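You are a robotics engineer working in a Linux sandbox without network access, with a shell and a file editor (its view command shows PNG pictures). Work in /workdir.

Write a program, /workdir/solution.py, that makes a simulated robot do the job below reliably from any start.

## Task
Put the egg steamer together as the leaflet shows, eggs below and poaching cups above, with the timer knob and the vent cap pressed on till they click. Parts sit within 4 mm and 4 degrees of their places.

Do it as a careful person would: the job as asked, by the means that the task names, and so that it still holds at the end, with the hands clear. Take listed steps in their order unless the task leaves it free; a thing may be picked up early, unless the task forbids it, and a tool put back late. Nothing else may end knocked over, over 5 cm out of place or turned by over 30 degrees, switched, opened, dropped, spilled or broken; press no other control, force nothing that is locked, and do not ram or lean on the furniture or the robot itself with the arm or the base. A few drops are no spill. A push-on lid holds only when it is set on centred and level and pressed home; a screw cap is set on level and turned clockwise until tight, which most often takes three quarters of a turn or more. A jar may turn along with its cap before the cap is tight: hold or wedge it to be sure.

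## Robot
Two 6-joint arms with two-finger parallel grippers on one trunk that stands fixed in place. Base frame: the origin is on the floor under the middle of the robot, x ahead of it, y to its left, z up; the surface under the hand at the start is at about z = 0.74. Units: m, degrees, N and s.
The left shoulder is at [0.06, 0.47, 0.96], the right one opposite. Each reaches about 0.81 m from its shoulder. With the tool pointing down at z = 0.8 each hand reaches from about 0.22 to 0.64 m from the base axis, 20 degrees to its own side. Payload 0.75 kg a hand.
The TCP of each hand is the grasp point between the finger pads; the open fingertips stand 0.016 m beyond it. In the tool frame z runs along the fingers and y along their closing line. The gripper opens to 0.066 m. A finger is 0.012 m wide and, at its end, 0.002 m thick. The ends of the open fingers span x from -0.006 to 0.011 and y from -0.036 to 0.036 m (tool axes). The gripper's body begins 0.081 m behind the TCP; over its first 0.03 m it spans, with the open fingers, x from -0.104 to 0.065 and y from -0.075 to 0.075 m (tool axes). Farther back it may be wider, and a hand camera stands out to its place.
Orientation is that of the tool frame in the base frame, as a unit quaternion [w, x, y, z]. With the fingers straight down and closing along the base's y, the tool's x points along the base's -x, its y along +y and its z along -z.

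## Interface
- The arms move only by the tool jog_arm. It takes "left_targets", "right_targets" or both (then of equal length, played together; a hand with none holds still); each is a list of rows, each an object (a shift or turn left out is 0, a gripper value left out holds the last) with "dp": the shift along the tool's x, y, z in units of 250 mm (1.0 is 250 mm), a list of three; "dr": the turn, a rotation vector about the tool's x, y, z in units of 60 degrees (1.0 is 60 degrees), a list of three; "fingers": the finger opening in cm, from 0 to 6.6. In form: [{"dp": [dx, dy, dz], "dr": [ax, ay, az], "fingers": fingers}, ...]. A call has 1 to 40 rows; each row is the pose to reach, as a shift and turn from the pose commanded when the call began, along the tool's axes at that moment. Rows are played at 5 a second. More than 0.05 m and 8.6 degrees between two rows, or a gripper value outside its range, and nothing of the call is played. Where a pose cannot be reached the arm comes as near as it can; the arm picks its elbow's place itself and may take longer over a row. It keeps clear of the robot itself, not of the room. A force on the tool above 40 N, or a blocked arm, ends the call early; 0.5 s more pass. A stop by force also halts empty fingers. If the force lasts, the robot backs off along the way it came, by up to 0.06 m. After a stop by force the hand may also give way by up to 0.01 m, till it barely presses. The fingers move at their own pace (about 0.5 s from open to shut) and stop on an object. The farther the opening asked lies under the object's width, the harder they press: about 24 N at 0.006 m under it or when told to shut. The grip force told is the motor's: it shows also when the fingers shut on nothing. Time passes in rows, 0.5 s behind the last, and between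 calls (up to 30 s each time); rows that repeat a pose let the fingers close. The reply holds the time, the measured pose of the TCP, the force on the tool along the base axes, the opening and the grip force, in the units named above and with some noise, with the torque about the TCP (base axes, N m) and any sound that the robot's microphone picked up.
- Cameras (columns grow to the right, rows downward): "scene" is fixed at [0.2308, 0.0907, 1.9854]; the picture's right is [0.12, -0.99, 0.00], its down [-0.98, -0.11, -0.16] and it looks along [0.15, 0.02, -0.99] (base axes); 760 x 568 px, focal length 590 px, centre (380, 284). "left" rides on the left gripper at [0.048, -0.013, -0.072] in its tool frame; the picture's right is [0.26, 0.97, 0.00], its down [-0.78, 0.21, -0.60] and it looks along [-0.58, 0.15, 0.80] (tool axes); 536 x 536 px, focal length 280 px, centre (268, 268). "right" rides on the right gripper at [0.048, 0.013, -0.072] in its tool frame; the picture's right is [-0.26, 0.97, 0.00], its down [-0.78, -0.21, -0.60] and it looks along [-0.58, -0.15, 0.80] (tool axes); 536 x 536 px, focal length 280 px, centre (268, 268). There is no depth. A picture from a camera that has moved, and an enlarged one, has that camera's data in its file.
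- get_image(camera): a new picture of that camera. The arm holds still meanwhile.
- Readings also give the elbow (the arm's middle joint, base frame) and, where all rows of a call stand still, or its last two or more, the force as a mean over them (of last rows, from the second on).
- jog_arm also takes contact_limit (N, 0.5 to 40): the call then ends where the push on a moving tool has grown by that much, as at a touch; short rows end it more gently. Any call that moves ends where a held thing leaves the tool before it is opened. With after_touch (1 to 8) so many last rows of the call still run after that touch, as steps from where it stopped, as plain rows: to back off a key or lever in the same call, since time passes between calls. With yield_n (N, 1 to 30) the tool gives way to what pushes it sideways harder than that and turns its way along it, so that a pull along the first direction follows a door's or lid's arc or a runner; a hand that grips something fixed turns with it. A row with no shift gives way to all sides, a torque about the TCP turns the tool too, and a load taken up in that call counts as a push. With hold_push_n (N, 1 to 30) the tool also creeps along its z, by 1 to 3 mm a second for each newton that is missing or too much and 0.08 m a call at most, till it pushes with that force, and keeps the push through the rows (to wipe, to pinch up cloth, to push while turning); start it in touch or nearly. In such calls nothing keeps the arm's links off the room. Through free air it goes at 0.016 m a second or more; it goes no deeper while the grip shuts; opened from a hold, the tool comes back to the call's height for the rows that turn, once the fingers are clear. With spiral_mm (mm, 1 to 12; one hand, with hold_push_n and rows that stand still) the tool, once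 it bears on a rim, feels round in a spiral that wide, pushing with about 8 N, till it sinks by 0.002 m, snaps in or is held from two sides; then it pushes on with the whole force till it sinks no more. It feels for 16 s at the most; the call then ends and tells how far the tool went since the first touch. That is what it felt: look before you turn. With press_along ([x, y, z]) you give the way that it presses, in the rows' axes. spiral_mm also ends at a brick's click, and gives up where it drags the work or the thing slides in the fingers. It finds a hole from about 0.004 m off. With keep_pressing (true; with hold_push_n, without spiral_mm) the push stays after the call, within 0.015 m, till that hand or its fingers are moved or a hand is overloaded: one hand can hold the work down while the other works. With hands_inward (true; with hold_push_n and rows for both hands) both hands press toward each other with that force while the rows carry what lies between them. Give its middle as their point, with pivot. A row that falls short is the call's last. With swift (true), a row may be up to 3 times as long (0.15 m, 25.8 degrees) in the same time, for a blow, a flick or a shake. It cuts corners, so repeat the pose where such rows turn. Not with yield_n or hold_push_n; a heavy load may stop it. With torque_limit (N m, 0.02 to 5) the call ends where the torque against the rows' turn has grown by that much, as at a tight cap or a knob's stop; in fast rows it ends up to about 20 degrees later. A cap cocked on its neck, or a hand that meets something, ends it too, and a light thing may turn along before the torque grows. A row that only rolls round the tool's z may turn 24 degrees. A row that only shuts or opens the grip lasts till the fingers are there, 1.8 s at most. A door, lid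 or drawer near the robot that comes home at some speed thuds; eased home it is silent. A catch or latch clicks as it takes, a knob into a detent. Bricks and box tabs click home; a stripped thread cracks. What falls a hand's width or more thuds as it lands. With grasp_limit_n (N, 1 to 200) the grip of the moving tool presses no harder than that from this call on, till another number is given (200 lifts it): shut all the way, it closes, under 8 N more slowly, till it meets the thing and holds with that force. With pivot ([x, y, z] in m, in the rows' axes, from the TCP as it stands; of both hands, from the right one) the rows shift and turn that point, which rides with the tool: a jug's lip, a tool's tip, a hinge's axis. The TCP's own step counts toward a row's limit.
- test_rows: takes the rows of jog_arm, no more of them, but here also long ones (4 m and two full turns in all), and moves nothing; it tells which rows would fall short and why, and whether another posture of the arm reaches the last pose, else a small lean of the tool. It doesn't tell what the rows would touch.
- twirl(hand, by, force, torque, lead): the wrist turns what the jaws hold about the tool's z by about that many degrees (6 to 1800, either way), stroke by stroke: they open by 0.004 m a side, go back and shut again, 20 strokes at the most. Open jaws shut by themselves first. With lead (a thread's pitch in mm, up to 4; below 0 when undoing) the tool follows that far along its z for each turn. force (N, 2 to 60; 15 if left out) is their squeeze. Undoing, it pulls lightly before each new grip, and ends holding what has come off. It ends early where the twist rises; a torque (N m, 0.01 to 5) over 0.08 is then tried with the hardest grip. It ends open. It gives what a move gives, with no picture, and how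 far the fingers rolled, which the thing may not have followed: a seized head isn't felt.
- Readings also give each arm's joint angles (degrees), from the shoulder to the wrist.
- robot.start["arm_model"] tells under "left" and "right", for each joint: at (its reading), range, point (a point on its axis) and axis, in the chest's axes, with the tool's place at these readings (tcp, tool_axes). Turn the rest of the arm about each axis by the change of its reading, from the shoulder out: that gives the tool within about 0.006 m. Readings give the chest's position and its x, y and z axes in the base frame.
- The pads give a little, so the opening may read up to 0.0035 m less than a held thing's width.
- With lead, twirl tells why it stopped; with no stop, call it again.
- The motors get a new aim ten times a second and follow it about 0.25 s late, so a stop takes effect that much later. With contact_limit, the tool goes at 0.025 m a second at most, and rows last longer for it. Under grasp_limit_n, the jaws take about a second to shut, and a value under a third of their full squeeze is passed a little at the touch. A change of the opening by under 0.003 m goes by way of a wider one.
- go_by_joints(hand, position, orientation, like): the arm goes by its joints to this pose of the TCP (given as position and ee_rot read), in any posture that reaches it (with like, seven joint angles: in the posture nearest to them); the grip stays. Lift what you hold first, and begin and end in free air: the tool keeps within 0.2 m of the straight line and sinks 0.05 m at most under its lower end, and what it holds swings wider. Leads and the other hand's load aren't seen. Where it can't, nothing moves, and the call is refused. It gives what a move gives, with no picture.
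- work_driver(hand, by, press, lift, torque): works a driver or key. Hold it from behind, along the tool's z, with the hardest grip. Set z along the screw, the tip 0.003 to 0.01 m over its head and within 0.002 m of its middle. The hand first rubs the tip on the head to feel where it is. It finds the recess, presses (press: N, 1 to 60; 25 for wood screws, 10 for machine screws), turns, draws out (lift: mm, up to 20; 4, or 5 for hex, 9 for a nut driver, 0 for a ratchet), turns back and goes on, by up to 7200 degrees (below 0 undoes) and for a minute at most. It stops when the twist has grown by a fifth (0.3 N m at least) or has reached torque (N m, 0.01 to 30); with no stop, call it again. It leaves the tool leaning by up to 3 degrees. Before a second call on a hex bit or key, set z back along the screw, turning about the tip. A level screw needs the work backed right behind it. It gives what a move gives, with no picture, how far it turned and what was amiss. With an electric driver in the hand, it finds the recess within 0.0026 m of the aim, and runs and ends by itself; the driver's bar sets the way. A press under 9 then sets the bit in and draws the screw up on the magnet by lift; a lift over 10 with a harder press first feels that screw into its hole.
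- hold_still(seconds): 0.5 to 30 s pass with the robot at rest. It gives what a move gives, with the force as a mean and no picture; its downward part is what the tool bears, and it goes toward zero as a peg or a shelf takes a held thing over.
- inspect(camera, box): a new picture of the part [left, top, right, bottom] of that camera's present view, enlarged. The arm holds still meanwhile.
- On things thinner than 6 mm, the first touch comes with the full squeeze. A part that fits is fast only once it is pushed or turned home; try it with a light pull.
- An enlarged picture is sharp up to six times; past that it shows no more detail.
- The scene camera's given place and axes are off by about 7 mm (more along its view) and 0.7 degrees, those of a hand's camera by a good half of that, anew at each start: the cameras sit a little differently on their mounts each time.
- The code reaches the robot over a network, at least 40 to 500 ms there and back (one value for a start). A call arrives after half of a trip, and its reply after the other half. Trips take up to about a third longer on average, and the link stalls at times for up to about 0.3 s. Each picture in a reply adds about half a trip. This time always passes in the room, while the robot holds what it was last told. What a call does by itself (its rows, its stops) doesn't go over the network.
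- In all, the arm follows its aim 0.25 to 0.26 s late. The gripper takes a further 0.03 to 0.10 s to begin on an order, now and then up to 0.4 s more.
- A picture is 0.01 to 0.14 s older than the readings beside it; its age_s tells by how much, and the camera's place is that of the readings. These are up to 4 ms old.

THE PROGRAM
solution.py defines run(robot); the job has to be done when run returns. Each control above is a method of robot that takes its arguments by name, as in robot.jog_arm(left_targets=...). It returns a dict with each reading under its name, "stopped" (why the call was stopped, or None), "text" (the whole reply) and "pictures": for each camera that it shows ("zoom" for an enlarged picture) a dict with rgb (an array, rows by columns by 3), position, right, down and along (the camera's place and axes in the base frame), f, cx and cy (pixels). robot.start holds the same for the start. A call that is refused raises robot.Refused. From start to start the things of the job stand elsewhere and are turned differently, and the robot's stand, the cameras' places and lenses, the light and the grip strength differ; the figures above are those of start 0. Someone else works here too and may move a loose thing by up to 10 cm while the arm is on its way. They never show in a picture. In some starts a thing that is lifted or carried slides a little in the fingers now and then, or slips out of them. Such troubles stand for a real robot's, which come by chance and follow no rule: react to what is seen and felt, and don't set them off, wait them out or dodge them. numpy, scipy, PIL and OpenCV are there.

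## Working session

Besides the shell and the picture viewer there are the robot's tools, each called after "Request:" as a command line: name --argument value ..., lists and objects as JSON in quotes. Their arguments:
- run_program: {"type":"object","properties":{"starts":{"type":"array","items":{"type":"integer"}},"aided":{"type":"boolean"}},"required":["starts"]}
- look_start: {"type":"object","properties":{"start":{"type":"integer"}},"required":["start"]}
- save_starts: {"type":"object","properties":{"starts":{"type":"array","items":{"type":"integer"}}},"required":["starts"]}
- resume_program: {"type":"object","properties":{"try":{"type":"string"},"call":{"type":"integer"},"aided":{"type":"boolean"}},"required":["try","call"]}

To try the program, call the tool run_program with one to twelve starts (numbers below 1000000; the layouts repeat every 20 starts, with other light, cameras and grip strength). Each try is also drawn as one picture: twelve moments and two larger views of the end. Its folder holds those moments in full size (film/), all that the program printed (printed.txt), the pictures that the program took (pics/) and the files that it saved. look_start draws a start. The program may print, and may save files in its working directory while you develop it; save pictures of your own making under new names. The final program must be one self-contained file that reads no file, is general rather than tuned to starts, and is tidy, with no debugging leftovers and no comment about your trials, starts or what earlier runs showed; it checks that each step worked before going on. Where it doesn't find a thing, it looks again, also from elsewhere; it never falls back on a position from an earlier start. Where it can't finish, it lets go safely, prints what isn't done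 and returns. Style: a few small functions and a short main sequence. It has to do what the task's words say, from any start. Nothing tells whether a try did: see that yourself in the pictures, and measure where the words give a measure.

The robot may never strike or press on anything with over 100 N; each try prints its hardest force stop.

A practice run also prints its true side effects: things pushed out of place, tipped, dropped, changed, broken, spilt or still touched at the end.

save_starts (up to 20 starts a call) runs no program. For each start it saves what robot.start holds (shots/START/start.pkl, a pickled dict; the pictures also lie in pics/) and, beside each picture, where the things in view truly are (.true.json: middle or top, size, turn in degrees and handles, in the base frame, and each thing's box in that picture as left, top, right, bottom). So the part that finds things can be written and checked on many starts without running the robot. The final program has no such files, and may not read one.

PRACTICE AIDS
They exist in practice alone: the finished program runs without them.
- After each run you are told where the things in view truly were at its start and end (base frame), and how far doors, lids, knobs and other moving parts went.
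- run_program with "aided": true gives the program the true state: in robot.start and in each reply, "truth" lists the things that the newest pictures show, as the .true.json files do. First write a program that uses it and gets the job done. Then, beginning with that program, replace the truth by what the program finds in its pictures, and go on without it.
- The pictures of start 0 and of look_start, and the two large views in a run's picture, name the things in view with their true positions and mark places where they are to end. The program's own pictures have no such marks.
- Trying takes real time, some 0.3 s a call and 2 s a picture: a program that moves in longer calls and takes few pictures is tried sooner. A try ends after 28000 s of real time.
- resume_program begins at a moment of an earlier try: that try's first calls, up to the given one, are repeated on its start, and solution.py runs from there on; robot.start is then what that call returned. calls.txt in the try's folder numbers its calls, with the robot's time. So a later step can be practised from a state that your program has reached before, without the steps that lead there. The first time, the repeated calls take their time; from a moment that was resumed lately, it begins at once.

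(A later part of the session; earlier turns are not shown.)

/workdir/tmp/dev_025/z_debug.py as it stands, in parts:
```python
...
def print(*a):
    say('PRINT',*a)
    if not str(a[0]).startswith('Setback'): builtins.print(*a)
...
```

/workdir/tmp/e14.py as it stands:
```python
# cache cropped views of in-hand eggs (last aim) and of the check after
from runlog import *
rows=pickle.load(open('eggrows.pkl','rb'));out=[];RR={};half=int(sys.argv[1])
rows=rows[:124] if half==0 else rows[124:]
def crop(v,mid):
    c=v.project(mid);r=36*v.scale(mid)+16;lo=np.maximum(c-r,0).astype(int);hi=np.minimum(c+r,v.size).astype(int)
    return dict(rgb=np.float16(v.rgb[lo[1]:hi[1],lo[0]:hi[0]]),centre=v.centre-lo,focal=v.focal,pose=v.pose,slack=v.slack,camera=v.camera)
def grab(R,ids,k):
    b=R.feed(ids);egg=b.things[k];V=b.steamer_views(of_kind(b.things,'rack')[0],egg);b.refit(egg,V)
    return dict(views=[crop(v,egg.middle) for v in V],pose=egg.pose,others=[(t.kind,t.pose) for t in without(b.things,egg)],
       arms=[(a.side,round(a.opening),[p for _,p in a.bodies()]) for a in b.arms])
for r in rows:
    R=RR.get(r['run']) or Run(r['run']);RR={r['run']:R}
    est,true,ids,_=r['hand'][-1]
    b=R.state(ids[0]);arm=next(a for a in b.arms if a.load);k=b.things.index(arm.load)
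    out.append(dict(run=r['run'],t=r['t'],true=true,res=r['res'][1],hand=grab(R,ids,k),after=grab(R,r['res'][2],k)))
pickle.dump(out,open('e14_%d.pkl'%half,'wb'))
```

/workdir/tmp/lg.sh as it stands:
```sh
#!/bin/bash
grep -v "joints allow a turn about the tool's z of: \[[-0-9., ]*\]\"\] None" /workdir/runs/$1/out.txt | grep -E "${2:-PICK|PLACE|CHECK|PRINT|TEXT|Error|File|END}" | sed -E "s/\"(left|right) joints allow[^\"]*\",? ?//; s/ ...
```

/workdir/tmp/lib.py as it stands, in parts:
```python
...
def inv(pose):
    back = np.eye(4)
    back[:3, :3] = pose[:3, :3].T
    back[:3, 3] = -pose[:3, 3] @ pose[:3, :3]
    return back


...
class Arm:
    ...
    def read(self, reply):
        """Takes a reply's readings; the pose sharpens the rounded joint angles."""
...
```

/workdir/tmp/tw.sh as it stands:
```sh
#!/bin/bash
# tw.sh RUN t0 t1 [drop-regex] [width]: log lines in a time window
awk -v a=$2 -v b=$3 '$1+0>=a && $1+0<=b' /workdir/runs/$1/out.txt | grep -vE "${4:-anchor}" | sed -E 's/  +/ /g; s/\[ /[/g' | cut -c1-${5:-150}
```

```bash
cd /workdir; tmp/lg.sh 025_start86 'PRINT|CHECK|SLIDE|STEP' 120 | sed 's/ call.*//' | awk '$1>3360' | head -40; echo; tmp/tw.sh 025_start86 930 1000 'anchor|misfit|identify' 200 | head -20;  tmp/tw.sh 025_start86 2067 2200 'anchor|misfit|identify|refit' 150 | head -20; echo 92; tmp/tw.sh 025_start92 1150 1500 'misfit|identify' 150 | grep -v "land 1\|sunk" | cut -c1-130 | head -70; grep -n -i "stop\|force" runs/025_start92/calls.txt | head -5
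```

```text
3364.2 PRINT Setback: stopped in row 6 (right hand): the held thing left the tool; the commanded pose is now the measure
3374.4 CHECK egg False [1. 4.4]
3434.2 PRINT Setback: stopped in row 7 (right hand): the held thing left the tool; the commanded pose is now the measure
3443.9 CHECK egg True [1.]
3524.9 CHECK egg True [0.5]
3592.1 CHECK egg True [0.7]
3663.8 CHECK egg True [0.7]
3746.7 CHECK egg False [4.4 0.5]
3814.5 CHECK egg True [0.8]
3902.0 CHECK egg False [0.8 4. ]
3972.1 CHECK egg True [0.6]
4044.6 CHECK egg True [0.6 2.7]
4128.5 CHECK egg True [1.7 0.6 3. ]
4183.2 CHECK egg True [2.4 0.9 1.1 2.3]
4234.7 CHECK egg True [2.5 1. 0.9 2.5]
4300.2 CHECK egg True [2.4 1.8 2.6 2.2 2.5]
4300.2 STEP egg rack [-1.8 1.5] 1.4 pics 959
4322.2 PRINT Setback: stopped in row 4 (left hand): the held thing left the tool; the commanded pose is now the measured
4424.8 CHECK ring True [0.9]
4424.8 STEP ring rack [-1.8 1.5] 1.4 ring [-0.9 0.1] -0.0 pics 987
4482.6 CHECK tier True [1.2]
4482.6 STEP tier tier [0. -0.] 0.0 rack [-1.8 1.5] 1.4 ring [-1.1 -0.4] 0.0 pics 999
4550.7 CHECK cup True [1.6]
4590.7 PRINT Setback: a pose is out of reach
4637.6 CHECK cup True [1.5]
4696.8 CHECK cup True [1.2 1.6]
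4743.5 CHECK cup True [1.1 1.6 0.9]
4797.7 CHECK cup True [1.1 1.2 1.5 0.8]
4797.7 STEP cup tier [0. -0.1] -0.0 rack [-1.8 1.5] 1.4 ring [-1.1 -0.4] 0.0 pics 1061
4860.1 CHECK lid True [1.4]
4860.1 STEP lid tier [0. -0.1] -0.0 rack [-1.8 1.5] 1.4 lid [-0.9 0.1] 0.0 ring [-1.1 -0.4] 0.0 pics 1076
4909.5 CHECK cap True [1.]
4937.6 CHECK cap True [0.8]
4937.6 STEP cap tier [-0. -0.] -0.0 rack [-1.9 1.5] 1.4 lid [-2.1 -0.4] -0.0 ring [-1.2 -0.4] 0.0 pics 1093
4937.6 PRINT The steamer is assembled.

 930.4 refit egg True 0.69 [81. 54. 67.] moved [-0. 0. 0. 0.2 0.3 0. ] [270, 271, 272] d066
 930.4 CHECK egg True [2.8]
 930.4 PICK egg right [418. -214. 779.] tilt 96 lean 48 call 480 cpu 303
 975.2 refit egg True 0.63 [63.] moved [-0.7 0.5 -0.1 0.2 0.2 0.4] [273] d067
 978.6 land 1 miss [-0. -0.3 1. ] q [56. 41. 95. -52. 68. -50.]
 980.1 sunk [-0.2 -0.1 -0.6] F [-2.0, -3.4, 1.8]
 981.8 grip 0 ->39.6 16.3
 983.8 TEXT 487 jog_arm ['stopped in row 6 (right hand): the held thing left the tool; the commanded pose is now the measured one'] stopped in row 6 (right hand): the held thing left the tool; the com
 983.8 PRINT Setback: stopped in row 6 (right hand): the held thing left the tool; the commanded pose is now the measured one
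 983.8 withdraw from [399.2 -197.8 806. ] F [-1.6, 0.1, 4.1]
 998.1 refit egg True 0.70 [81. 56. 71.] moved [0. 0. -0. -0.2 -0.7 -0. ] [278, 279, 280] d069
 998.1 CHECK egg False [4.]
 998.1 PICK egg right [683. -153. 815.] tilt 2 lean 50 call 503 cpu 321
2067.1 CHECK egg True [1.7]
2067.1 PICK egg right [419. -213. 781.] tilt 1 lean 39 call 938 cpu 795
2113.3 land 1 miss [0.2 -0.2 1.2] q [45. 55. 58. -21. 102. 145.]
2114.8 sunk [0. -0.2 -0.3] F [1.1, 0.7, 0.8]
2117.1 grip 0 ->39.0 15.1
2119.7 TEXT 944 jog_arm ['stopped in row 6 (right hand): the held thing left the tool; the commanded pose is now the measured one'] stopped in row 6 (
2119.7 PRINT Setback: stopped in row 6 (right hand): the held thing left the tool; the commanded pose is now the measured one
2119.7 withdraw from [420.4 -208.2 827.3] F [0.1, 0.6, 0.6]
2131.4 CHECK egg True [2.1]
2131.4 PICK egg right [418. -215. 780.] tilt 14 lean 27 call 955 cpu 843
2178.2 land 1 miss [0.2 -0.3 0.8] q [36. 50. 63. -2. 96. 159.]
2179.7 sunk [0.2 -0.3 -0.3] F [1.2, 0.3, 1.6]
2181.9 grip 0 ->40.0 15.3
2183.8 TEXT 961 jog_arm ['stopped in row 6 (right hand): the held thing left the tool; the commanded pose is now the measured one'] stopped in row 6 (
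2183.8 PRINT Setback: stopped in row 6 (right hand): the held thing left the tool; the commanded pose is now the measured one
2183.8 withdraw from [420.1 -216.2 822.1] F [-1.4, 0.0, 0.7]
2195.4 CHECK egg True [2.2]
2195.4 PICK egg right [417. -216. 780.] tilt 27 lean 15 call 972 cpu 891
92
1151.1 anchor base [-0.1 -0.1 0. ] ring [-0.1 0.1 0. ] drift [-0.1 0.1 -0.1] [0.1 0.4 -0.4] [0.3 -0.4 -0.6]
1151.1 refit tier True 0.84 [88. 88. 77.] moved [-0. -0.1 -0.2 -0.3 -0.5 0. ] [305, 306, 307] d097
1151.1 CHECK tier True [0.5]
1151.1 STEP tier tier [-0.2 -0.3] -0.2 rack [1.6 -0.5] -0.6 ring [0.1 0.1] 0.0 pics 307
1151.1 PICK cup left [352. 123. 766.] tilt 1 lean 34 call 619 cpu 276
1165.0 refit cup True 0.68 [68.] moved [-0.5 -0.2 -0.1 -0.2 0.1 0. ] [309] d098
1170.4 land 2 miss [-0.9 -0.3 0.6] q [-45. 56. 59. -15. 93. -25.]
1172.8 grip 0 ->43.8 33.2
1174.6 PLACE cup seat [618. 110. 862.] tilt 0 lean 33 call 626
1182.6 anchor base [0.3 0.1 0. ] tier [0.3 -0.2 179.8] drift [0.6 -0.5 -0.1] [-0.1 0.3 -0.1] [-0. -0.3 -0.7]
1182.6 refit cup True 0.56 [55. 67. 54.] moved [1.5 1.2 2.5 0. -3.7 -0. ] [310, 311, 312] d099
1182.6 aim miss [1.1 2.9 24. ] [0.1 -3.7 0.1]
1189.0 land 2 miss [-0.2 0.4 -0.5] q [-26. 58. 33. -27. 68. -130.]
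1189.0 anchor base [0.1 0. 0. ] tier [0.3 -0.1 179.7] drift [1.2 -1.1 -0.3] [-0.2 0.4 -0.1] [-0.4 -0.2 -0.8]
1189.0 refit cup True 0.53 [54. 47. 55.] moved [-0.3 0.4 1.8 -0.9 -1.1 -0.1] [313, 314, 315] d100
1189.0 aim miss [-0.6 0.5 11.3] [-1. -1.3 0. ]
1202.8 land 5 miss [2.5 -0.4 23.6] q [-26. 62. 20. -25. 76. -134.]
1202.8 PRINT Setback: the hand does not settle
1202.8 withdraw from [618.5 113.9 920.8] F [-17.4, 8.4, 4.4]
1204.0 TEXT 641 jog_arm ['stops so far: 1, the hardest at 40 N', 'stopped in row 4 (left hand): the force on the tool passed its l
1205.8 TEXT 642 jog_arm ['stops so far: 1, the hardest at 40 N'] None
1206.6 TEXT 643 go_by_joints ['stops so far: 1, the hardest at 40 N'] None
1206.6 PLACE cup seat [618. 109. 862.] tilt 0 lean 31 call 643
1215.5 TEXT 644 jog_arm ['stops so far: 1, the hardest at 40 N'] None
1220.9 TEXT 645 jog_arm ['stops so far: 1, the hardest at 40 N'] None
1220.9 anchor base [-0.3 -0. 0. ] tier [-1.6 -2.9 178.5] drift [0.6 0. 0. ] [-0. 0.1 -0. ] [0.2 -0.3 -0.4]
1220.9 refit cup True 0.59 [60. 0. 56.] moved [0.5 0.7 -0.4 -0.6 0.9 -0. ] [316, 317, 318] d101
1220.9 aim miss [3.4 -0.9 22. ] [-0.5 0.8 -0. ]
1225.0 TEXT 649 jog_arm ['stops so far: 1, the hardest at 40 N'] None
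1227.4 TEXT 650 jog_arm ['stops so far: 1, the hardest at 40 N'] None
1229.7 TEXT 651 jog_arm ['stops so far: 1, the hardest at 40 N'] None
1229.7 land 3 miss [0.1 -0.5 0.6] q [-40. 52. 44. 23. 59. 123.]
1229.7 anchor base [-0. 0. -0.] tier [-1.6 -2.8 178.4] drift [0.5 -0.3 -0.1] [-0.1 0.1 -0. ] [0.2 -0.3 -0.4]
1229.7 refit cup True 0.63 [61. 0. 69.] moved [-0. 0.4 0.6 -0. 0.7 0. ] [319, 320, 321] d102
1229.7 aim miss [-0.4 -0.3 11.3] [-0.1 0.9 -0. ]
1232.7 TEXT 655 jog_arm ['stops so far: 1, the hardest at 40 N'] None
1233.7 TEXT 656 jog_arm ['stops so far: 1, the hardest at 40 N'] None
1233.7 down [0.4 -0.1 -0. ] [-0. 0.9 -0.2]
1234.9 TEXT 657 jog_arm ['stops so far: 1, the hardest at 40 N'] None
1234.9 grip 53 ->52.8 0.0
1237.1 TEXT 658 jog_arm ['stops so far: 1, the hardest at 40 N'] None
1245.7 TEXT 659 jog_arm ['stops so far: 1, the hardest at 40 N'] None
1247.7 TEXT 660 jog_arm ['stops so far: 1, the hardest at 40 N'] None
1248.5 TEXT 661 go_by_joints ['stops so far: 1, the hardest at 40 N'] None
1248.5 anchor base [0. -0.2 -0. ] tier [-1.8 -2.6 178.4] drift [0. 0. 0.] [-0.2 -0.1 -0.1] [0.3 -0.3 -0.4]
1248.5 refit cup True 0.53 [47. 55. 60.] moved [0.2 -0. 0. -0.1 -0.4 0. ] [323, 324, 325] d103
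1248.5 CHECK cup True [0.9]
1248.5 PICK cup left [601. 293. 755.] tilt 1 lean 32 call 665 cpu 288
1261.2 TEXT 666 jog_arm ['stops so far: 1, the hardest at 40 N'] None
1261.2 refit cup True 0.53 [53.] moved [-0.1 0.2 0.1 0. -0.8 -0. ] [326] d104
1264.3 TEXT 668 jog_arm ['stops so far: 1, the hardest at 40 N'] None
1266.7 TEXT 669 jog_arm ['stops so far: 1, the hardest at 40 N'] None
1269.1 TEXT 670 jog_arm ['stops so far: 1, the hardest at 40 N'] None
1271.4 TEXT 671 jog_arm ['stops so far: 1, the hardest at 40 N'] None
1271.4 land 4 miss [-1. 0.3 -0. ] q [-8. 53. 67. -37. 59. 99.]
1272.6 TEXT 672 jog_arm ['stops so far: 1, the hardest at 40 N'] None
1273.8 TEXT 673 jog_arm ['stops so far: 1, the hardest at 40 N'] None
1273.8 grip 0 ->44.5 32.9
1275.6 TEXT 674 jog_arm ['stops so far: 1, the hardest at 40 N'] None
1275.6 PLACE cup seat [666. 160. 862.] tilt 0 lean 33 call 674
1283.4 TEXT 675 jog_arm ['stops so far: 1, the hardest at 40 N'] None
1283.4 anchor base [-0. 0.1 0. ] tier [-1.8 -2.6 178.4] drift [1.1 -0.2 0.4] [-0. 0.1 -0. ] [0.3 -0.3 -0.5]
1283.4 refit cup True 0.55 [57. 0. 52.] moved [-1.6 0.6 -0.5 0.1 -0.3 0. ] [327, 328, 329] d105
1283.4 aim miss [-1.7 0.7 21.9] [0.1 -0.2 -0. ]
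1287.5 TEXT 679 jog_arm ['stops so far: 1, the hardest at 40 N'] None
1289.9 TEXT 680 jog_arm ['stops so far: 1, the hardest at 40 N'] None
1289.9 land 2 miss [0. 0.2 -1.6] q [-32. 55. 37. 18. 57. -36.]
1289.9 anchor base [-0. 0. -0.] tier [-1.8 -2.5 178.4] drift [0.8 -0.3 0.3] [-0. 0.1 -0. ] [0.2 -0.3 -0.5]
1289.9 refit cup True 0.53 [51. 0. 56.] moved [0.3 0.1 0.4 -0.1 -0. -0. ] [330, 331, 332] d106
1289.9 aim miss [-0.1 0.1 8.8] [0.2 0.2 -0. ]
```

```bash
cd /workdir/tmp; cat > e13.py <<'EOF'
import re,sys,glob,numpy as np
def nums(s): return [float(x) for x in re.findall(r'-?\d+\.?\d*',s)]
rows=[]
for d in sorted(glob.glob('/workdir/runs/%s_start*'%sys.argv[1])):
    L=open(d+'/out.txt').read().split('\n');cur=None
    for l in L:
        t=l[:7];s=l[7:].strip()
        if s.startswith('PLACE egg seat'): cur=dict(n=d[-2:],t=float(t),at=nums(s)[:3],lean=nums(s)[4],lands=0,mis=[],sunk=[])
        elif s.startswith('PLACE') or s.startswith('PICK'): cur=None
        elif cur:
            if s.startswith('land'): cur['q']=nums(s)[-6:];cur['lands']+=nums(s)[0]
            if s.startswith('aim miss'): cur['aim']=nums(s)
            if s.startswith('down'): cur['down']=nums(s)
            if s.startswith('sunk'): cur['sunk'].append(nums(s)[2])
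            if s.startswith('grip'): cur['open']=nums(s)[0]
            if s.startswith('refit egg') and 'open' in cur: cur['mis'].append(nums(s.split('moved')[1])[:6])
            if s.startswith('CHECK') and 'down' in cur:
                m=max(cur['mis'],key=lambda m:np.hypot(m[3],m[4]));cur['m']=m;rows.append(cur);cur=None
rows.sort(key=lambda c:c['q'][2])
for c in rows:
    a=np.radians(c['q'][0]);R=np.array([[np.cos(a),np.sin(a)],[-np.sin(a),np.cos(a)]])
    tip=R@[c['m'][4],-c['m'][3]];dn=R@c['down'][:2]
    if c['q'][2]<float(sys.argv[2]) or np.hypot(*tip)>4:
        print(c['n'],'%4.0f'%c['t'],'L%.0f'%c['lean'],'q',*['%.0f'%x for x in c['q'][1:]],'n%d'%c['lands'],'dn %.1f %.1f %.1f'%(*dn,c['down'][2]),'sk',len(c['sunk']),'o%d'%c['open'],'tip %.0f %.0f'%tuple(tip),'***'*int(np.hypot(*tip)>4))
print(len(rows))
EOF
python3 e13.py 025 45; for n in 80 83 86 97 98; do stat -c '%y' ../runs/025_start$n/out.txt; tail -1 ../runs/025_start$n/out.txt; done
```

```text
82  978 L18 q 67 23 -12 83 47 n7 dn -0.1 0.7 -1.6 sk 3 o54 tip -2 1 
86 2347 L39 q 67 26 14 54 -23 n4 dn -0.3 -0.5 0.1 sk 2 o51 tip 1 -1 
99  936 L12 q 64 28 -12 86 73 n11 dn 0.8 0.3 -1.2 sk 4 o48 tip -5 -2 ***
86 4092 L39 q 65 32 12 50 -20 n3 dn 0.3 -0.3 -0.4 sk 2 o51 tip -0 -1 
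83  495 L24 q 61 36 6 61 -17 n3 dn 0.6 0.5 -0.6 sk 2 o60 tip 0 0 
86 1388 L42 q 66 36 -38 47 52 n7 dn 0.4 -0.0 -0.4 sk 2 o60 tip -3 3 
86 1532 L39 q 65 36 -24 45 34 n11 dn -0.2 0.4 -0.8 sk 2 o60 tip -3 1 
86 2894 L39 q 62 36 -1 46 -0 n3 dn 0.6 0.4 -0.1 sk 3 o54 tip -1 0 
97 2257 L45 q 65 36 -29 41 -140 n5 dn -0.2 -0.1 -0.3 sk 2 o60 tip -1 -0 
94 1236 L54 q 67 37 -7 20 2 n2 dn 0.5 0.3 0.1 sk 2 o48 tip -1 0 
97 1144 L54 q 68 37 -59 39 72 n4 dn -0.8 0.1 -0.1 sk 2 o60 tip -1 -1 
97 2517 L45 q 63 37 -31 40 40 n3 dn 0.5 0.2 -0.3 sk 3 o48 tip 0 -1 
97 1975 L44 q 65 38 -32 39 -137 n6 dn 0.1 0.2 -0.1 sk 3 o60 tip -2 -3 
86 1714 L39 q 63 39 -20 43 -149 n2 dn 0.9 0.5 -0.1 sk 3 o60 tip -2 -0 
91  850 L42 q 64 39 -17 39 -148 n12 dn -0.2 1.0 0.1 sk 1 o60 tip -0 -2 
86 3112 L36 q 61 40 -13 45 19 n5 dn -0.1 0.3 0.1 sk 2 o57 tip -7 2 ***
98  563 L30 q 60 40 -0 49 -21 n4 dn 0.2 0.0 -0.5 sk 2 o57 tip -1 1 
82 1378 L54 q 66 41 -59 57 87 n8 dn -0.4 0.6 -0.4 sk 2 o51 tip -0 1 
86  744 L42 q 63 41 -31 42 44 n6 dn -0.3 0.3 -0.2 sk 2 o60 tip -2 3 
92  686 L18 q 58 41 -11 65 35 n3 dn -0.1 -0.4 -0.8 sk 2 o57 tip -1 0 
99 1153 L24 q 59 41 -4 59 20 n8 dn 0.3 0.1 -0.8 sk 2 o60 tip -0 -1 
99 1245 L57 q 66 41 -22 18 24 n3 dn 0.8 0.4 0.0 sk 3 o51 tip 0 2 
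86 1035 L48 q 64 42 -49 44 65 n5 dn 1.0 0.3 -0.2 sk 2 o60 tip -2 4 
94 1088 L23 q 59 42 24 67 116 n2 dn 0.0 0.4 -0.6 sk 3 o54 tip -1 -3 
98  632 L48 q 64 42 1 26 -4 n4 dn -0.5 -0.2 -0.6 sk 3 o54 tip -0 -1 
82  784 L24 q 58 43 1 54 -5 n5 dn 0.9 0.2 -0.7 sk 2 o51 tip 1 -1 
86  816 L42 q 62 43 -31 40 43 n4 dn 0.2 0.2 -0.3 sk 2 o60 tip -3 1 
86 2658 L30 q 59 43 -23 58 47 n1 dn -0.6 0.1 -0.0 sk 2 o57 tip 0 1 
86 3276 L39 q 60 43 -25 44 38 n3 dn -0.2 0.2 -0.7 sk 3 o51 tip -2 -0 
86 4010 L42 q 62 43 -29 40 41 n2 dn -0.4 0.0 -0.4 sk 3 o60 tip -3 1 
91  568 L51 q 63 43 -40 36 62 n10 dn 0.4 0.9 0.1 sk 3 o60 tip -4 -7 ***
95  780 L45 q 62 43 39 48 -73 n11 dn 0.4 -0.5 -0.0 sk 2 o51 tip 1 0 
97 1292 L54 q 65 43 -56 36 72 n3 dn 0.8 0.0 2.3 sk 2 o60 tip -4 -4 ***
97 1812 L54 q 64 43 -56 37 72 n6 dn 0.6 0.7 0.8 sk 3 o57 tip -4 -8 ***
97 2126 L54 q 64 43 -58 37 75 n1 dn -0.0 -0.3 -0.0 sk 2 o60 tip -2 -2 
99 1376 L8 q 57 43 -5 76 53 n9 dn 0.1 0.6 -0.2 sk 2 o54 tip -1 -0 
86 2417 L57 q 64 44 60 65 -97 n2 dn -0.0 0.5 -0.0 sk 2 o60 tip -1 1 
86 3020 L12 q 57 44 8 70 143 n9 dn 0.8 -0.1 -0.3 sk 3 o48 tip -2 -1 
93  506 L24 q 58 44 2 54 -4 n2 dn -0.5 0.1 -0.3 sk 2 o57 tip -1 -1 
93  637 L54 q 64 44 56 62 -87 n3 dn 0.3 0.3 -0.5 sk 2 o51 tip -1 0 
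93  705 L12 q 56 44 -7 71 39 n4 dn 0.1 -0.0 -0.4 sk 2 o60 tip -2 -0 
86 1231 L50 q 62 45 -43 40 60 n8 dn 0.7 0.4 0.2 sk 4 o60 tip -8 0 ***
97 1548 L54 q 64 45 -60 34 76 n4 dn 0.2 0.2 0.0 sk 3 o60 tip -3 -7 ***
86  672 L51 q 63 46 -54 41 74 n5 dn 0.5 0.2 1.1 sk 3 o60 tip -11 3 ***
91  674 L54 q 62 46 -48 33 70 n6 dn 1.9 0.8 0.7 sk 4 o60 tip -6 -10 ***
86 1109 L48 q 62 47 -50 39 69 n7 dn -0.4 -0.1 -0.1 sk 2 o60 tip -7 0 ***
94  708 L30 q 57 47 1 46 0 n8 dn -0.2 -0.3 -0.8 sk 2 o60 tip -2 -4 ***
86  581 L48 q 61 48 -51 39 73 n9 dn 0.0 0.4 -0.2 sk 2 o60 tip -8 -2 ***
82  902 L54 q 60 54 -62 67 -76 n2 dn 0.8 0.9 0.1 sk 4 o60 tip -3 4 ***
82 1064 L63 q 46 90 -119 27 135 n5 dn 0.3 0.9 0.5 sk 3 o51 tip -6 -5 ***
83  882 L51 q 37 98 -87 31 115 n2 dn 2.3 0.5 1.0 sk 3 o51 tip -10 1 ***
108
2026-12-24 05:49:47.536741426 +0000
1871.5 END cpu 406.460625967
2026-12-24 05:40:36.176721274 +0000
1647.3 END cpu 319.311262637
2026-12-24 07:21:38.664942853 +0000
4937.6 END cpu 1669.781197182
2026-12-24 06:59:30.936894326 +0000
3139.5 END cpu 2330.163195785
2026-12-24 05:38:28.052716592 +0000
1579.5 END cpu 303.095178969
```

```bash
cd /workdir/tmp; sed -n '1,/^rows.sort/p' e13.py > e14.py; cat >> e14.py <<'EOF'
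from scipy.spatial.transform import Rotation as Ro
A=[]
for c in rows:
    q=c['q'];a=np.radians(q[0]);R=np.array([[np.cos(a),np.sin(a)],[-np.sin(a),np.cos(a)]])
    T=(Ro.from_euler('y',q[1]+q[2],degrees=True)*Ro.from_euler('ZYZ',q[3:],degrees=True)).as_matrix()
    A.append([*(R@[c['m'][4],-c['m'][3]]),*(R@c['down'][:2]),c['down'][2],c['lean'],*q,c['open'],T[2,0],T[2,1],T[0,2],T[1,2]])
A=np.array(A);t=np.hypot(A[:,0],A[:,1]);lean=A[:,5];q=A[:,6:12]
def st(n,k): print('%-34s n%3d bad %.2f med %.1f tip %s dn %s'%(n,k.sum(),(t[k]>3.5).mean(),np.median(t[k]),np.median(A[k,:2],0).round(1),np.median(A[k,2:5],0).round(1))) if k.any() else 0
ok=A[:,12]>=48
st('all',ok)
for lo,hi in((0,20),(20,35),(35,45),(45,90)):
    k=ok&(lean>=lo)&(lean<hi)
    for nm,kk in (('camera up',A[:,13]>0),('camera down',A[:,13]<=0)):
        if lo<35: st('lean %d %s'%(lo,nm),k&kk)
        else:
            st('lean %d %s q3<35'%(lo,nm),k&kk&(abs(q[:,3])<35));st('lean %d %s q3>35 q4<45'%(lo,nm),k&kk&(abs(q[:,3])>=35)&(q[:,4]<45));st('lean %d %s q3>35 q4>45'%(lo,nm),k&kk&(abs(q[:,3])>=35)&(q[:,4]>=45))
EOF
for r in 025 024 022; do echo $r; python3 e14.py $r; done; cd ..; tmp/tw.sh 025_start91 567 725 'identify|misfit' 160
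```

```text
025
all                                n108 bad 0.18 med 1.6 tip [-1.  -0.2] dn [ 0.1  0.2 -0.3]
lean 0 camera up                   n  2 bad 0.00 med 1.8 tip [-1.3 -1.2] dn [ 0.7  0.  -0.2]
lean 0 camera down                 n 15 bad 0.07 med 1.5 tip [-1.2  0. ] dn [ 0.   0.  -0.5]
lean 20 camera up                  n  1 bad 0.00 med 2.9 tip [-1.4 -2.6] dn [ 0.   0.4 -0.6]
lean 20 camera down                n 15 bad 0.07 med 1.0 tip [-0.2 -0.2] dn [ 0.2  0.1 -0.5]
lean 35 camera up q3<35            n  4 bad 0.25 med 2.2 tip [-1.5 -1.2] dn [ 0.1  0.5 -0.1]
lean 35 camera up q3>35 q4>45      n  1 bad 0.00 med 1.7 tip [-1.5 -0.6] dn [-0.1 -0.  -0.6]
lean 35 camera down q3<35          n 11 bad 0.09 med 2.3 tip [-2.2  0.4] dn [-0.2  0.2 -0.3]
lean 35 camera down q3>35 q4<45    n  5 bad 0.00 med 2.2 tip [-2.2 -0.6] dn [-0.4  0.7 -0.3]
lean 35 camera down q3>35 q4>45    n  2 bad 0.50 med 2.9 tip [-2.  2.] dn [-0.2 -0.2 -0.6]
lean 45 camera up q3<35            n  1 bad 0.00 med 1.3 tip [-1.3 -0.3] dn [-0.2 -0.1 -0.3]
lean 45 camera up q3>35 q4<45      n  3 bad 0.00 med 2.9 tip [-2.1  0.5] dn [ 0.6  0.4 -0.3]
lean 45 camera up q3>35 q4>45      n  2 bad 0.50 med 3.3 tip [-1.9  1.4] dn [ 0.5  0.2 -0.1]
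lean 45 camera down q3<35          n  4 bad 0.00 med 1.2 tip [-0.2 -0.1] dn [ 0.5  0.2 -0.2]
lean 45 camera down q3>35 q4<45    n 20 bad 0.60 med 6.6 tip [-3.6 -1.4] dn [0.3 0.2 0. ]
lean 45 camera down q3>35 q4>45    n 22 bad 0.05 med 1.1 tip [-0.3  0.4] dn [ 0.1  0.3 -0.3]
024
all                                n115 bad 0.19 med 1.4 tip [-0.8 -0.2] dn [ 0.1  0.1 -0.3]
lean 0 camera up                   n  6 bad 0.33 med 3.1 tip [2.8 0.5] dn [-0.   0.1 -0.1]
lean 0 camera down                 n 23 bad 0.22 med 1.4 tip [-1.1 -0.1] dn [-0.1  0.  -0.4]
lean 20 camera up                  n 12 bad 0.33 med 2.5 tip [-0.4 -1.1] dn [ 0.2  0.  -0.1]
lean 20 camera down                n 27 bad 0.00 med 1.2 tip [-0.8 -0.2] dn [ 0.3  0.1 -0.5]
lean 35 camera up q3<35            n  2 bad 0.00 med 2.3 tip [-0.9 -1.9] dn [-0.2  0.  -0.8]
lean 35 camera up q3>35 q4>45      n  3 bad 0.67 med 4.4 tip [-1.4 -2.7] dn [-0.1  0.4 -0.5]
lean 35 camera down q3<35          n  1 bad 0.00 med 0.4 tip [-0.4 -0.1] dn [ 0.   0.3 -0.4]
lean 35 camera down q3>35 q4>45    n  1 bad 0.00 med 0.9 tip [-0.9  0.2] dn [-0.4  0.2 -0.8]
lean 45 camera up q3<35            n  1 bad 0.00 med 1.6 tip [-1.4  0.8] dn [-0.6  1.1 -1. ]
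lean 45 camera up q3>35 q4<45      n  5 bad 0.80 med 7.0 tip [-6.  -1.3] dn [1.5 0.5 0.4]
lean 45 camera up q3>35 q4>45      n  8 bad 0.12 med 2.0 tip [-0.6 -1.9] dn [ 0.3  0.1 -0.2]
lean 45 camera down q3<35          n  7 bad 0.29 med 1.0 tip [-0.5 -0.4] dn [-0.1  0.6 -0.6]
lean 45 camera down q3>35 q4<45    n 10 bad 0.10 med 1.6 tip [-1.  -0.2] dn [ 0.4  0.1 -0.4]
lean 45 camera down q3>35 q4>45    n  9 bad 0.11 med 0.7 tip [-0.4 -0.3] dn [ 0.1  0.1 -0.1]
022
all                                n123 bad 0.24 med 2.2 tip [-0.9 -0.5] dn [ 0.1  0.1 -0.2]
lean 0 camera up                   n  8 bad 0.12 med 2.3 tip [ 1.  -1.3] dn [ 0.3 -0.1 -0.2]
lean 0 camera down                 n 27 bad 0.04 med 2.1 tip [-1.5 -0.5] dn [ 0.1  0.1 -0.3]
lean 20 camera up                  n 10 bad 0.40 med 2.8 tip [ 1.5 -0.5] dn [-0.   0.5 -0.1]
lean 20 camera down                n 19 bad 0.16 med 1.3 tip [-0.8 -0. ] dn [ 0.1  0.1 -0.2]
lean 35 camera up q3<35            n  7 bad 0.14 med 2.2 tip [-0.7 -1.2] dn [ 0.   0.4 -0.2]
lean 35 camera up q3>35 q4<45      n  6 bad 0.67 med 3.6 tip [-2.5 -1. ] dn [-0.3  0.  -0.3]
lean 35 camera up q3>35 q4>45      n  3 bad 0.33 med 2.4 tip [ 0.1 -2.4] dn [ 0.3  0.2 -0.1]
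lean 35 camera down q3<35          n  7 bad 0.14 med 0.6 tip [-0.6  0.3] dn [ 0.   0.2 -0.6]
lean 35 camera down q3>35 q4<45    n  4 bad 0.25 med 1.7 tip [-1.6 -0. ] dn [-0.2  0.2 -0.6]
lean 35 camera down q3>35 q4>45    n  2 bad 0.00 med 1.6 tip [-1.5  0.4] dn [ 0.   0.  -0.3]
lean 45 camera up q3>35 q4<45      n  7 bad 0.86 med 7.0 tip [-6.5  1.5] dn [1.1 0.  0. ]
lean 45 camera up q3>35 q4>45      n  7 bad 0.57 med 5.3 tip [-2.  -2.6] dn [ 0.1  0.1 -0.2]
lean 45 camera down q3<35          n  2 bad 0.00 med 1.2 tip [ 0.6 -0.8] dn [-0.1  0.1 -0.4]
lean 45 camera down q3>35 q4<45    n  5 bad 0.40 med 3.1 tip [-0.8 -0.6] dn [ 1.4  0.2 -0.2]
lean 45 camera down q3>35 q4>45    n  9 bad 0.11 med 1.0 tip [-0.4 -0.6] dn [ 0.1  0.2 -0.5]
 568.0 PLACE egg seat [619. -16. 787.] tilt 0 lean 51 call 258
 574.3 anchor base [-0.1 0.1 -0. ] rack [-0.5 0.2 -72.2] drift [-0.3 -0.2 -0.2] [-0.3 -0. -0.1] [-0.3 0.3 -0.7]
 574.3 refit egg True 0.64 [65. 54. 65.] moved [0.4 1.5 -0.4 -1.2 -0.5 0. ] [154, 155, 156] d027
 574.3 aim miss [-0.7 0.5 19.6] [-1.1 -0.7 0. ]
 585.6 land 3 miss [-0.2 -0.6 0.1] q [45. 63. 43. -43. 36. 64.]
 585.6 anchor base [0. -0.1 0. ] rack [-0.6 0.2 -72.2] drift [-0.4 -0.4 -0.3] [-0.3 -0. -0.1] [0. 0.3 -0.5]
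 585.6 refit egg True 0.53 [43. 58. 58.] moved [0.1 0.3 0.6 -2.6 -2.5 -0. ] [157, 158, 159] d028
 585.6 aim miss [1.2 -2. 8.8] [-2.7 -2.4 0.1]
 599.8 land 4 miss [0. 0.1 -0.3] q [45. 63. 43. -38. 35. 61.]
 599.8 anchor base [-0. 0.1 -0. ] rack [-0.6 0.2 -72.2] drift [-0.6 -0.3 -0.5] [-0.3 -0.1 -0.1] [0.1 0.2 -0.4]
 599.8 refit egg True 0.58 [62. 63. 53.] moved [0.3 -0.1 0. 2.2 0.8 -0. ] [160, 161, 162] d029
 599.8 aim miss [-0.1 0.8 7.8] [2.2 1. 0. ]
 611.2 land 3 miss [-0.3 0.3 0.1] q [45. 63. 43. -40. 36. 62.]
 611.2 anchor base [0. -0. -0.] rack [-0.5 0.3 -72.2] drift [-0.5 -0.2 -0.4] [-0.3 -0. -0.1] [-0.2 0.2 -0.4]
 611.2 refit egg True 0.59 [56. 60. 60.] moved [-0.2 -0.1 -0.1 -0.6 0.3 0.2] [163, 164, 165] d030
 611.2 aim miss [-0.6 -0.4 8. ] [-0.4 0.1 0. ]
 616.0 sunk [-1. -0. -0.3] F [-5.9, -6.6, 1.8]
 617.4 sunk [-0.7 0.8 2.3] F [-2.8, -5.0, 1.5]
 618.7 sunk [-0.4 0.9 0.9] F [-3.2, -3.6, 2.8]
 618.7 down [-0.4 0.9 0.1] [-0.3 -0.2 0.1]
 622.1 grip 60 ->60.5 0.2
 633.8 anchor base [-0. -0.1 0. ] rack [-1.1 -0.1 -72. ] drift [-0.1 -0. -0. ] [0.5 0.4 -0.3] [-0. -0.2 -0.4]
 633.8 refit egg True 0.76 [83. 69. 73.] moved [0.3 -1.4 -0.8 8.2 1.9 0. ] [167, 168, 169] d031
 633.8 CHECK egg False [12.8]
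 633.8 PICK egg right [620. -16. 814.] tilt 8 lean 54 call 297 cpu 158
 662.3 refit egg True 0.71 [71.] moved [-0.2 -0.3 0.3 -0.4 -0.1 0. ] [174] d033
 668.9 land 2 miss [-0.3 -0.1 0.8] q [45. 61. 51. -53. 27. 78.]
 670.4 sunk [-0. 0.1 -0.2] F [-4.7, -4.3, 3.0]
 672.3 grip 0 ->40.3 15.2
 674.4 PLACE egg seat [619. -15. 787.] tilt 0 lean 54 call 304
 677.7 anchor base [0.1 0.1 -0. ] rack [-1.8 -0.9 -71.3] drift [-0.5 -0.6 -0.5] [-0.3 -0. -0.1] [0.3 0.4 -0.5]
 677.7 refit egg True 0.60 [69. 53. 54.] moved [0.1 2.1 -0.2 -0.5 -0.7 -0.1] [175, 176, 177] d034
 677.7 aim miss [-2.3 -0.2 14.1] [-1.1 -0.3 0. ]
 689.4 land 3 miss [-0. 0.1 -0.2] q [46. 63. 46. -50. 34. 70.]
 689.4 anchor base [-0. -0.1 0. ] rack [-1.7 -0.9 -71.4] drift [-0.3 -0.4 -0.3] [-0.2 -0. -0.1] [0.4 0.4 -0.5]
 689.4 refit egg True 0.58 [47. 56. 63.] moved [-0.2 -0. 0. -2.2 -1.3 -0. ] [178, 179, 180] d035
 689.4 aim miss [0.6 -1.3 7.9] [-2. -1.3 0. ]
 700.7 land 3 miss [0.3 0.5 0.4] q [46. 62. 46. -48. 33. 70.]
 700.7 anchor base [-0. 0.3 -0. ] rack [-1.7 -0.8 -71.4] drift [-0.6 -0.4 -0.6] [-0.5 -0. -0.2] [0.5 0.5 -0.6]
 700.7 refit egg True 0.56 [45. 62. 60.] moved [0.2 0.1 0.4 -0.2 0.2 0. ] [181, 182, 183] d036
 700.7 aim miss [0.1 0.2 8.8] [-0.1 0.2 0. ]
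 705.3 sunk [-0.3 0.9 1.1] F [-4.3, -5.5, 2.1]
 706.6 sunk [-0.2 0.7 1.2] F [-4.8, -5.9, 2.0]
 707.9 sunk [0. 1. 1.1] F [-6.3, -6.7, 2.7]
 709.2 sunk [0.7 1.9 1.5] F [-0.2, -0.5, 0.9]
 709.2 down [0.7 1.9 0.7] [0.2 -0.2 0.1]
 712.6 grip 60 ->60.5 0.0
 724.4 anchor base [-0. -0.2 0. ] rack [-2. 0. -70.1] drift [-0.2 -0. -0.1] [0.9 0.6 -0.4] [-0. -0.2 -0.4]
 724.4 refit egg True 0.76 [84. 68. 76.] moved [0.4 -1.9 -1.3 11.6 3.2 0.1] [185, 186, 187] d037
 724.4 CHECK egg False [19.4]
 724.4 PICK egg right [620. -14. 813.] tilt 12 lean 44 call 337 cpu 185
```

```bash
cd /workdir/tmp; sed -n '1,/^rows.sort/p' e13.py > e15.py; cat >> e15.py <<'EOF'
from scipy.spatial.transform import Rotation as Ro
X=[];Y=[];F=[]
for c in rows:
    q=c['q'];a=np.radians(q[0]);R=np.array([[np.cos(a),np.sin(a)],[-np.sin(a),np.cos(a)]])
    T=(Ro.from_euler('y',q[1]+q[2],degrees=True)*Ro.from_euler('ZYZ',q[3:],degrees=True)).as_matrix()
    if T[2,0]>0.1 or c['open']<48: continue
    Y.append(R@[c['m'][4],-c['m'][3]]);X.append([1,*(R@[c['down'][4],-c['down'][3]]),*(R@c['down'][:2]),c['down'][2],T[0,2],T[1,2],(50-q[2])/20])
X=np.array(X);Y=np.array(Y);print(len(X));print('const tiltR tiltT dnR dnT dz leanR leanT stretch')
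for k in (0,1):
    w=np.ones(len(X))
    for _ in range(20):
        H=np.linalg.inv(X.T@(X*w[:,None]));b=H@X.T@(w*Y[:,k]);r=Y[:,k]-X@b;w=1/(1+(r/2)**2)**2
    print(b.round(2),'\n  se',(np.sqrt(np.diag(H))*1.0).round(2),'mad',np.median(abs(r)).round(2))
fin=Y+X[:,1:3];print('final median',np.median(fin,0))
for off in ([0,0],[.5,0],[.8,.2],[1,.3],[1.3,.3]):
    t=np.hypot(*(fin+off).T);print(off,np.median(t).round(2),(t<1.75).mean().round(2),(t<2.1).mean().round(2))
EOF
python3 e15.py '02[245]'; python3 e15.py 025
```

```text
250
const tiltR tiltT dnR dnT dz leanR leanT stretch
[-0.89 -0.78 -0.18  0.05  0.09 -0.02  0.35  0.97  0.19] 
  se [0.2  0.21 0.21 0.14 0.25 0.19 0.4  0.22 0.14] mad 0.71
[-0.09  0.37 -1.05 -0.14  0.88  0.14 -0.15 -0.54 -0.08] 
  se [0.19 0.2  0.21 0.14 0.24 0.19 0.39 0.21 0.13] mad 0.59
final median [-0.71881868 -0.07043358]
[0, 0] 1.3 0.64 0.72
[0.5, 0] 1.27 0.71 0.76
[0.8, 0.2] 1.28 0.7 0.78
[1, 0.3] 1.3 0.67 0.77
[1.3, 0.3] 1.39 0.63 0.71
94
const tiltR tiltT dnR dnT dz leanR leanT stretch
[-0.8  -0.71 -0.    0.6  -0.14 -0.72 -0.29  1.13 -0.35] 
  se [0.4  0.32 0.31 0.28 0.4  0.35 0.73 0.31 0.21] mad 0.86
[ 0.02  0.23 -1.47 -0.01  1.64  0.48 -0.18 -0.7   0.31] 
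  se [0.4  0.28 0.3  0.24 0.37 0.37 0.7  0.3  0.18] mad 0.56
final median [-0.92009849 -0.07891058]
[0, 0] 1.51 0.57 0.66
[0.5, 0] 1.57 0.63 0.71
[0.8, 0.2] 1.6 0.6 0.72
[1, 0.3] 1.61 0.55 0.7
[1.3, 0.3] 1.65 0.52 0.61
```

```bash
cd /workdir/tmp; cat data.py; cat t2.py; cat truth.py | head -30; sed -n 60,169p ../dev/b_shape.py | grep -n -A12 "def clearance"; grep -n WORKTOP ../dev/[a-w]_*.py
```

```text
import pickle,sys,time,glob,os
os.system('cat /workdir/dev/[a-w]_*.py > /workdir/tmp/lib.py') if not os.environ.get('NOCAT') else 0
from lib import *
import lib
from mont import mont
np.set_printoptions(precision=1,suppress=True,linewidth=200)
KIND={'steamer base':'base','egg rack':'rack','brown egg':'egg','steam ring':'ring','poaching tier':'tier','poaching cup':'cup','domed lid':'lid','water beaker':'beaker','vent cap':'cap'}
HALF={'rack':31,'egg':28.5,'ring':30,'tier':28,'cup':15,'lid':46.5,'beaker':30,'cap':8,'knob':10}
class Data:
    def __init__(s,n):
        run=sorted(glob.glob(f'/workdir/runs/01[01]_start{n}'))[0];L=pickle.load(open(run+'/log.pkl','rb'));s.end=L[-1];s.P=L[:-1];s.start=s.end['start']
        fs=sorted(glob.glob(run+'/pics/*.png'),key=lambda f:int(f.split('/')[-1].split('_')[0]))[3:];assert len(fs)==len(s.P)
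        for e,f in zip(s.P,fs): e['file']=f
        if n==25: s.P[-1]['errors']=pickle.load(open('/workdir/tmp/err25.pkl','rb')) if os.path.exists('/workdir/tmp/err25.pkl') else s.P[-1]['errors']
        s.arms=[Arm(s,x) for x in('left','right')];s.G=s.end['gauge'];s.base=Thing('base',s.end['base'])
        s.truth=[dict(t,kind=KIND[t['name']],c=apply(s.G,np.array(t['centre'])*1000)) for t in s.tag('whole2')[0]['truth'] if t['name'] in KIND]
    def tag(s,t): return [e for e in s.P if e['tag']==t]
    def view(s,e):
        v=View(dict(e['pic'],rgb=cv2.imread(e['file'])[:,:,::-1]))
        for a,q,er,o in zip(s.arms,e['q'],s.P[-1]['errors'],e['opening']):
            a.joints,a.errors,a.opening=q,er,o
            if a.side==e['cam']: v.pose=a.tool()@a.lens();v.blockers.append((fingers_shape(round(o)),a.tool()))
            else: v.blockers+=a.bodies()
        if e['cam']=='scene': v.pose=s.end['scene']
        return v
def draw(v,items,gain=1):
    im=np.uint8(np.clip((v.rgb-8)*gain,0,255))[:,:,::-1].copy()
    for kind,pose,*o in items:
        rows=v.visible(SHAPES[kind],pose,*o)
        for p in v.project(apply(pose,rows[:,:3])): cv2.circle(im,tuple(np.int32(p*16)),12,(0,255,0),-1,cv2.LINE_AA,4)
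    return im
from data import *
KN=pickle.load(open('knobs.pkl','rb'))
for n in map(int,sys.argv[1:]):
    d=Data(n);S=Survey(d.view(d.tag('whole')[0]));things=[];s='';SP={}
    for kind in ['base','tier','rack','lid','ring','beaker','cup','cap','knob','egg']:
        cs=[t['c']+UP*(MIDDLE[kind]-HALF[kind]) if kind!='base' else d.base.middle for t in d.truth if t['kind']==kind] if kind!='knob' else [KN[n]]
        sp=np.array([p for p in S.spots(kind)[:80] if vacant(kind,p,things)])
        D=norm((sp[:,None]-np.array(cs))[...,:2],axis=2);near=D<max(18,.3*SHAPES[kind].radius);r=np.where(near.any(0),near.argmax(0),-1)
        s+=f' {kind}:'+','.join(map(str,sorted(r)))+'/%d'%max(D[k,i] for i,k in enumerate(r))
        SP[kind]=sp[r]
        things+=[Thing(kind,shift(c-UP*MIDDLE[kind])) for c in cs]
    print(n,s);pickle.dump(SP,open(f'spots{n}.pkl','wb'))
import json,glob
import numpy as np
def truth(i):
    out=[]
    for c in ['scene','left','right']:
        for t in json.load(open(f'/workdir/shots/{i}/pics/000_{c}.true.json'))['things']:
            if not any(o['name']==t['name'] and o['centre']==t['centre'] for o in out): out.append(t)
    return out
if __name__=='__main__':
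    import collections
    D=collections.defaultdict(list)
    for i in range(20):
        for t in truth(i): D[t['name']].append((i,t))
    for n in D:
        print('==',n,set(tuple(t['size']) for i,t in D[n]), set(k for i,t in D[n] for k in t))
        print('; '.join(f"{i}:{round(t['centre'][0]*1000)},{round(t['centre'][1]*1000)},{round(t['centre'][2]*1000)} y{int(t['yaw'])} t{t['tilt']}" for i,t in D[n]))
86:    def clearance(self, points):
87-        return np.min([solid(points) for solid in (self.distance, *self.hollows)], axis=0)
88-
89-    def outline(self, eye, rough):
90-        return np.vstack([edge(eye) for edge in (self.edges if rough else [*self.edges, *self.details])])
91-
92-    def hides(self, points, eye, margin=-0.3):
93-        """Which of the points this solid hides from the eye."""
94-        rays, towards = unit(eye - points), self.centre - points
95-        nearest = (rays * towards).sum(1)
96-        half = np.sqrt(np.maximum((self.radius + 3) ** 2 - (towards ** 2).sum(1) + nearest ** 2, 0))
97-        run, end = np.maximum(nearest - half, 0.8), np.minimum(nearest + half, norm(eye - points, axis=1) - 15)
98-        hidden = np.zeros(len(points), bool)
../dev/h_find.py:15:WORKTOP = np.stack(np.meshgrid(np.arange(200.0, 800, 2), np.arange(-720.0, 720, 2), [TABLE], indexing="ij"), -1)[:, :, 0]
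../dev/h_find.py:53:        samples = WORKTOP[50:250:4, 135:585:4]
../dev/h_find.py:83:        plan = WORKTOP + UP * (MIDDLE[kind] + 5)
```

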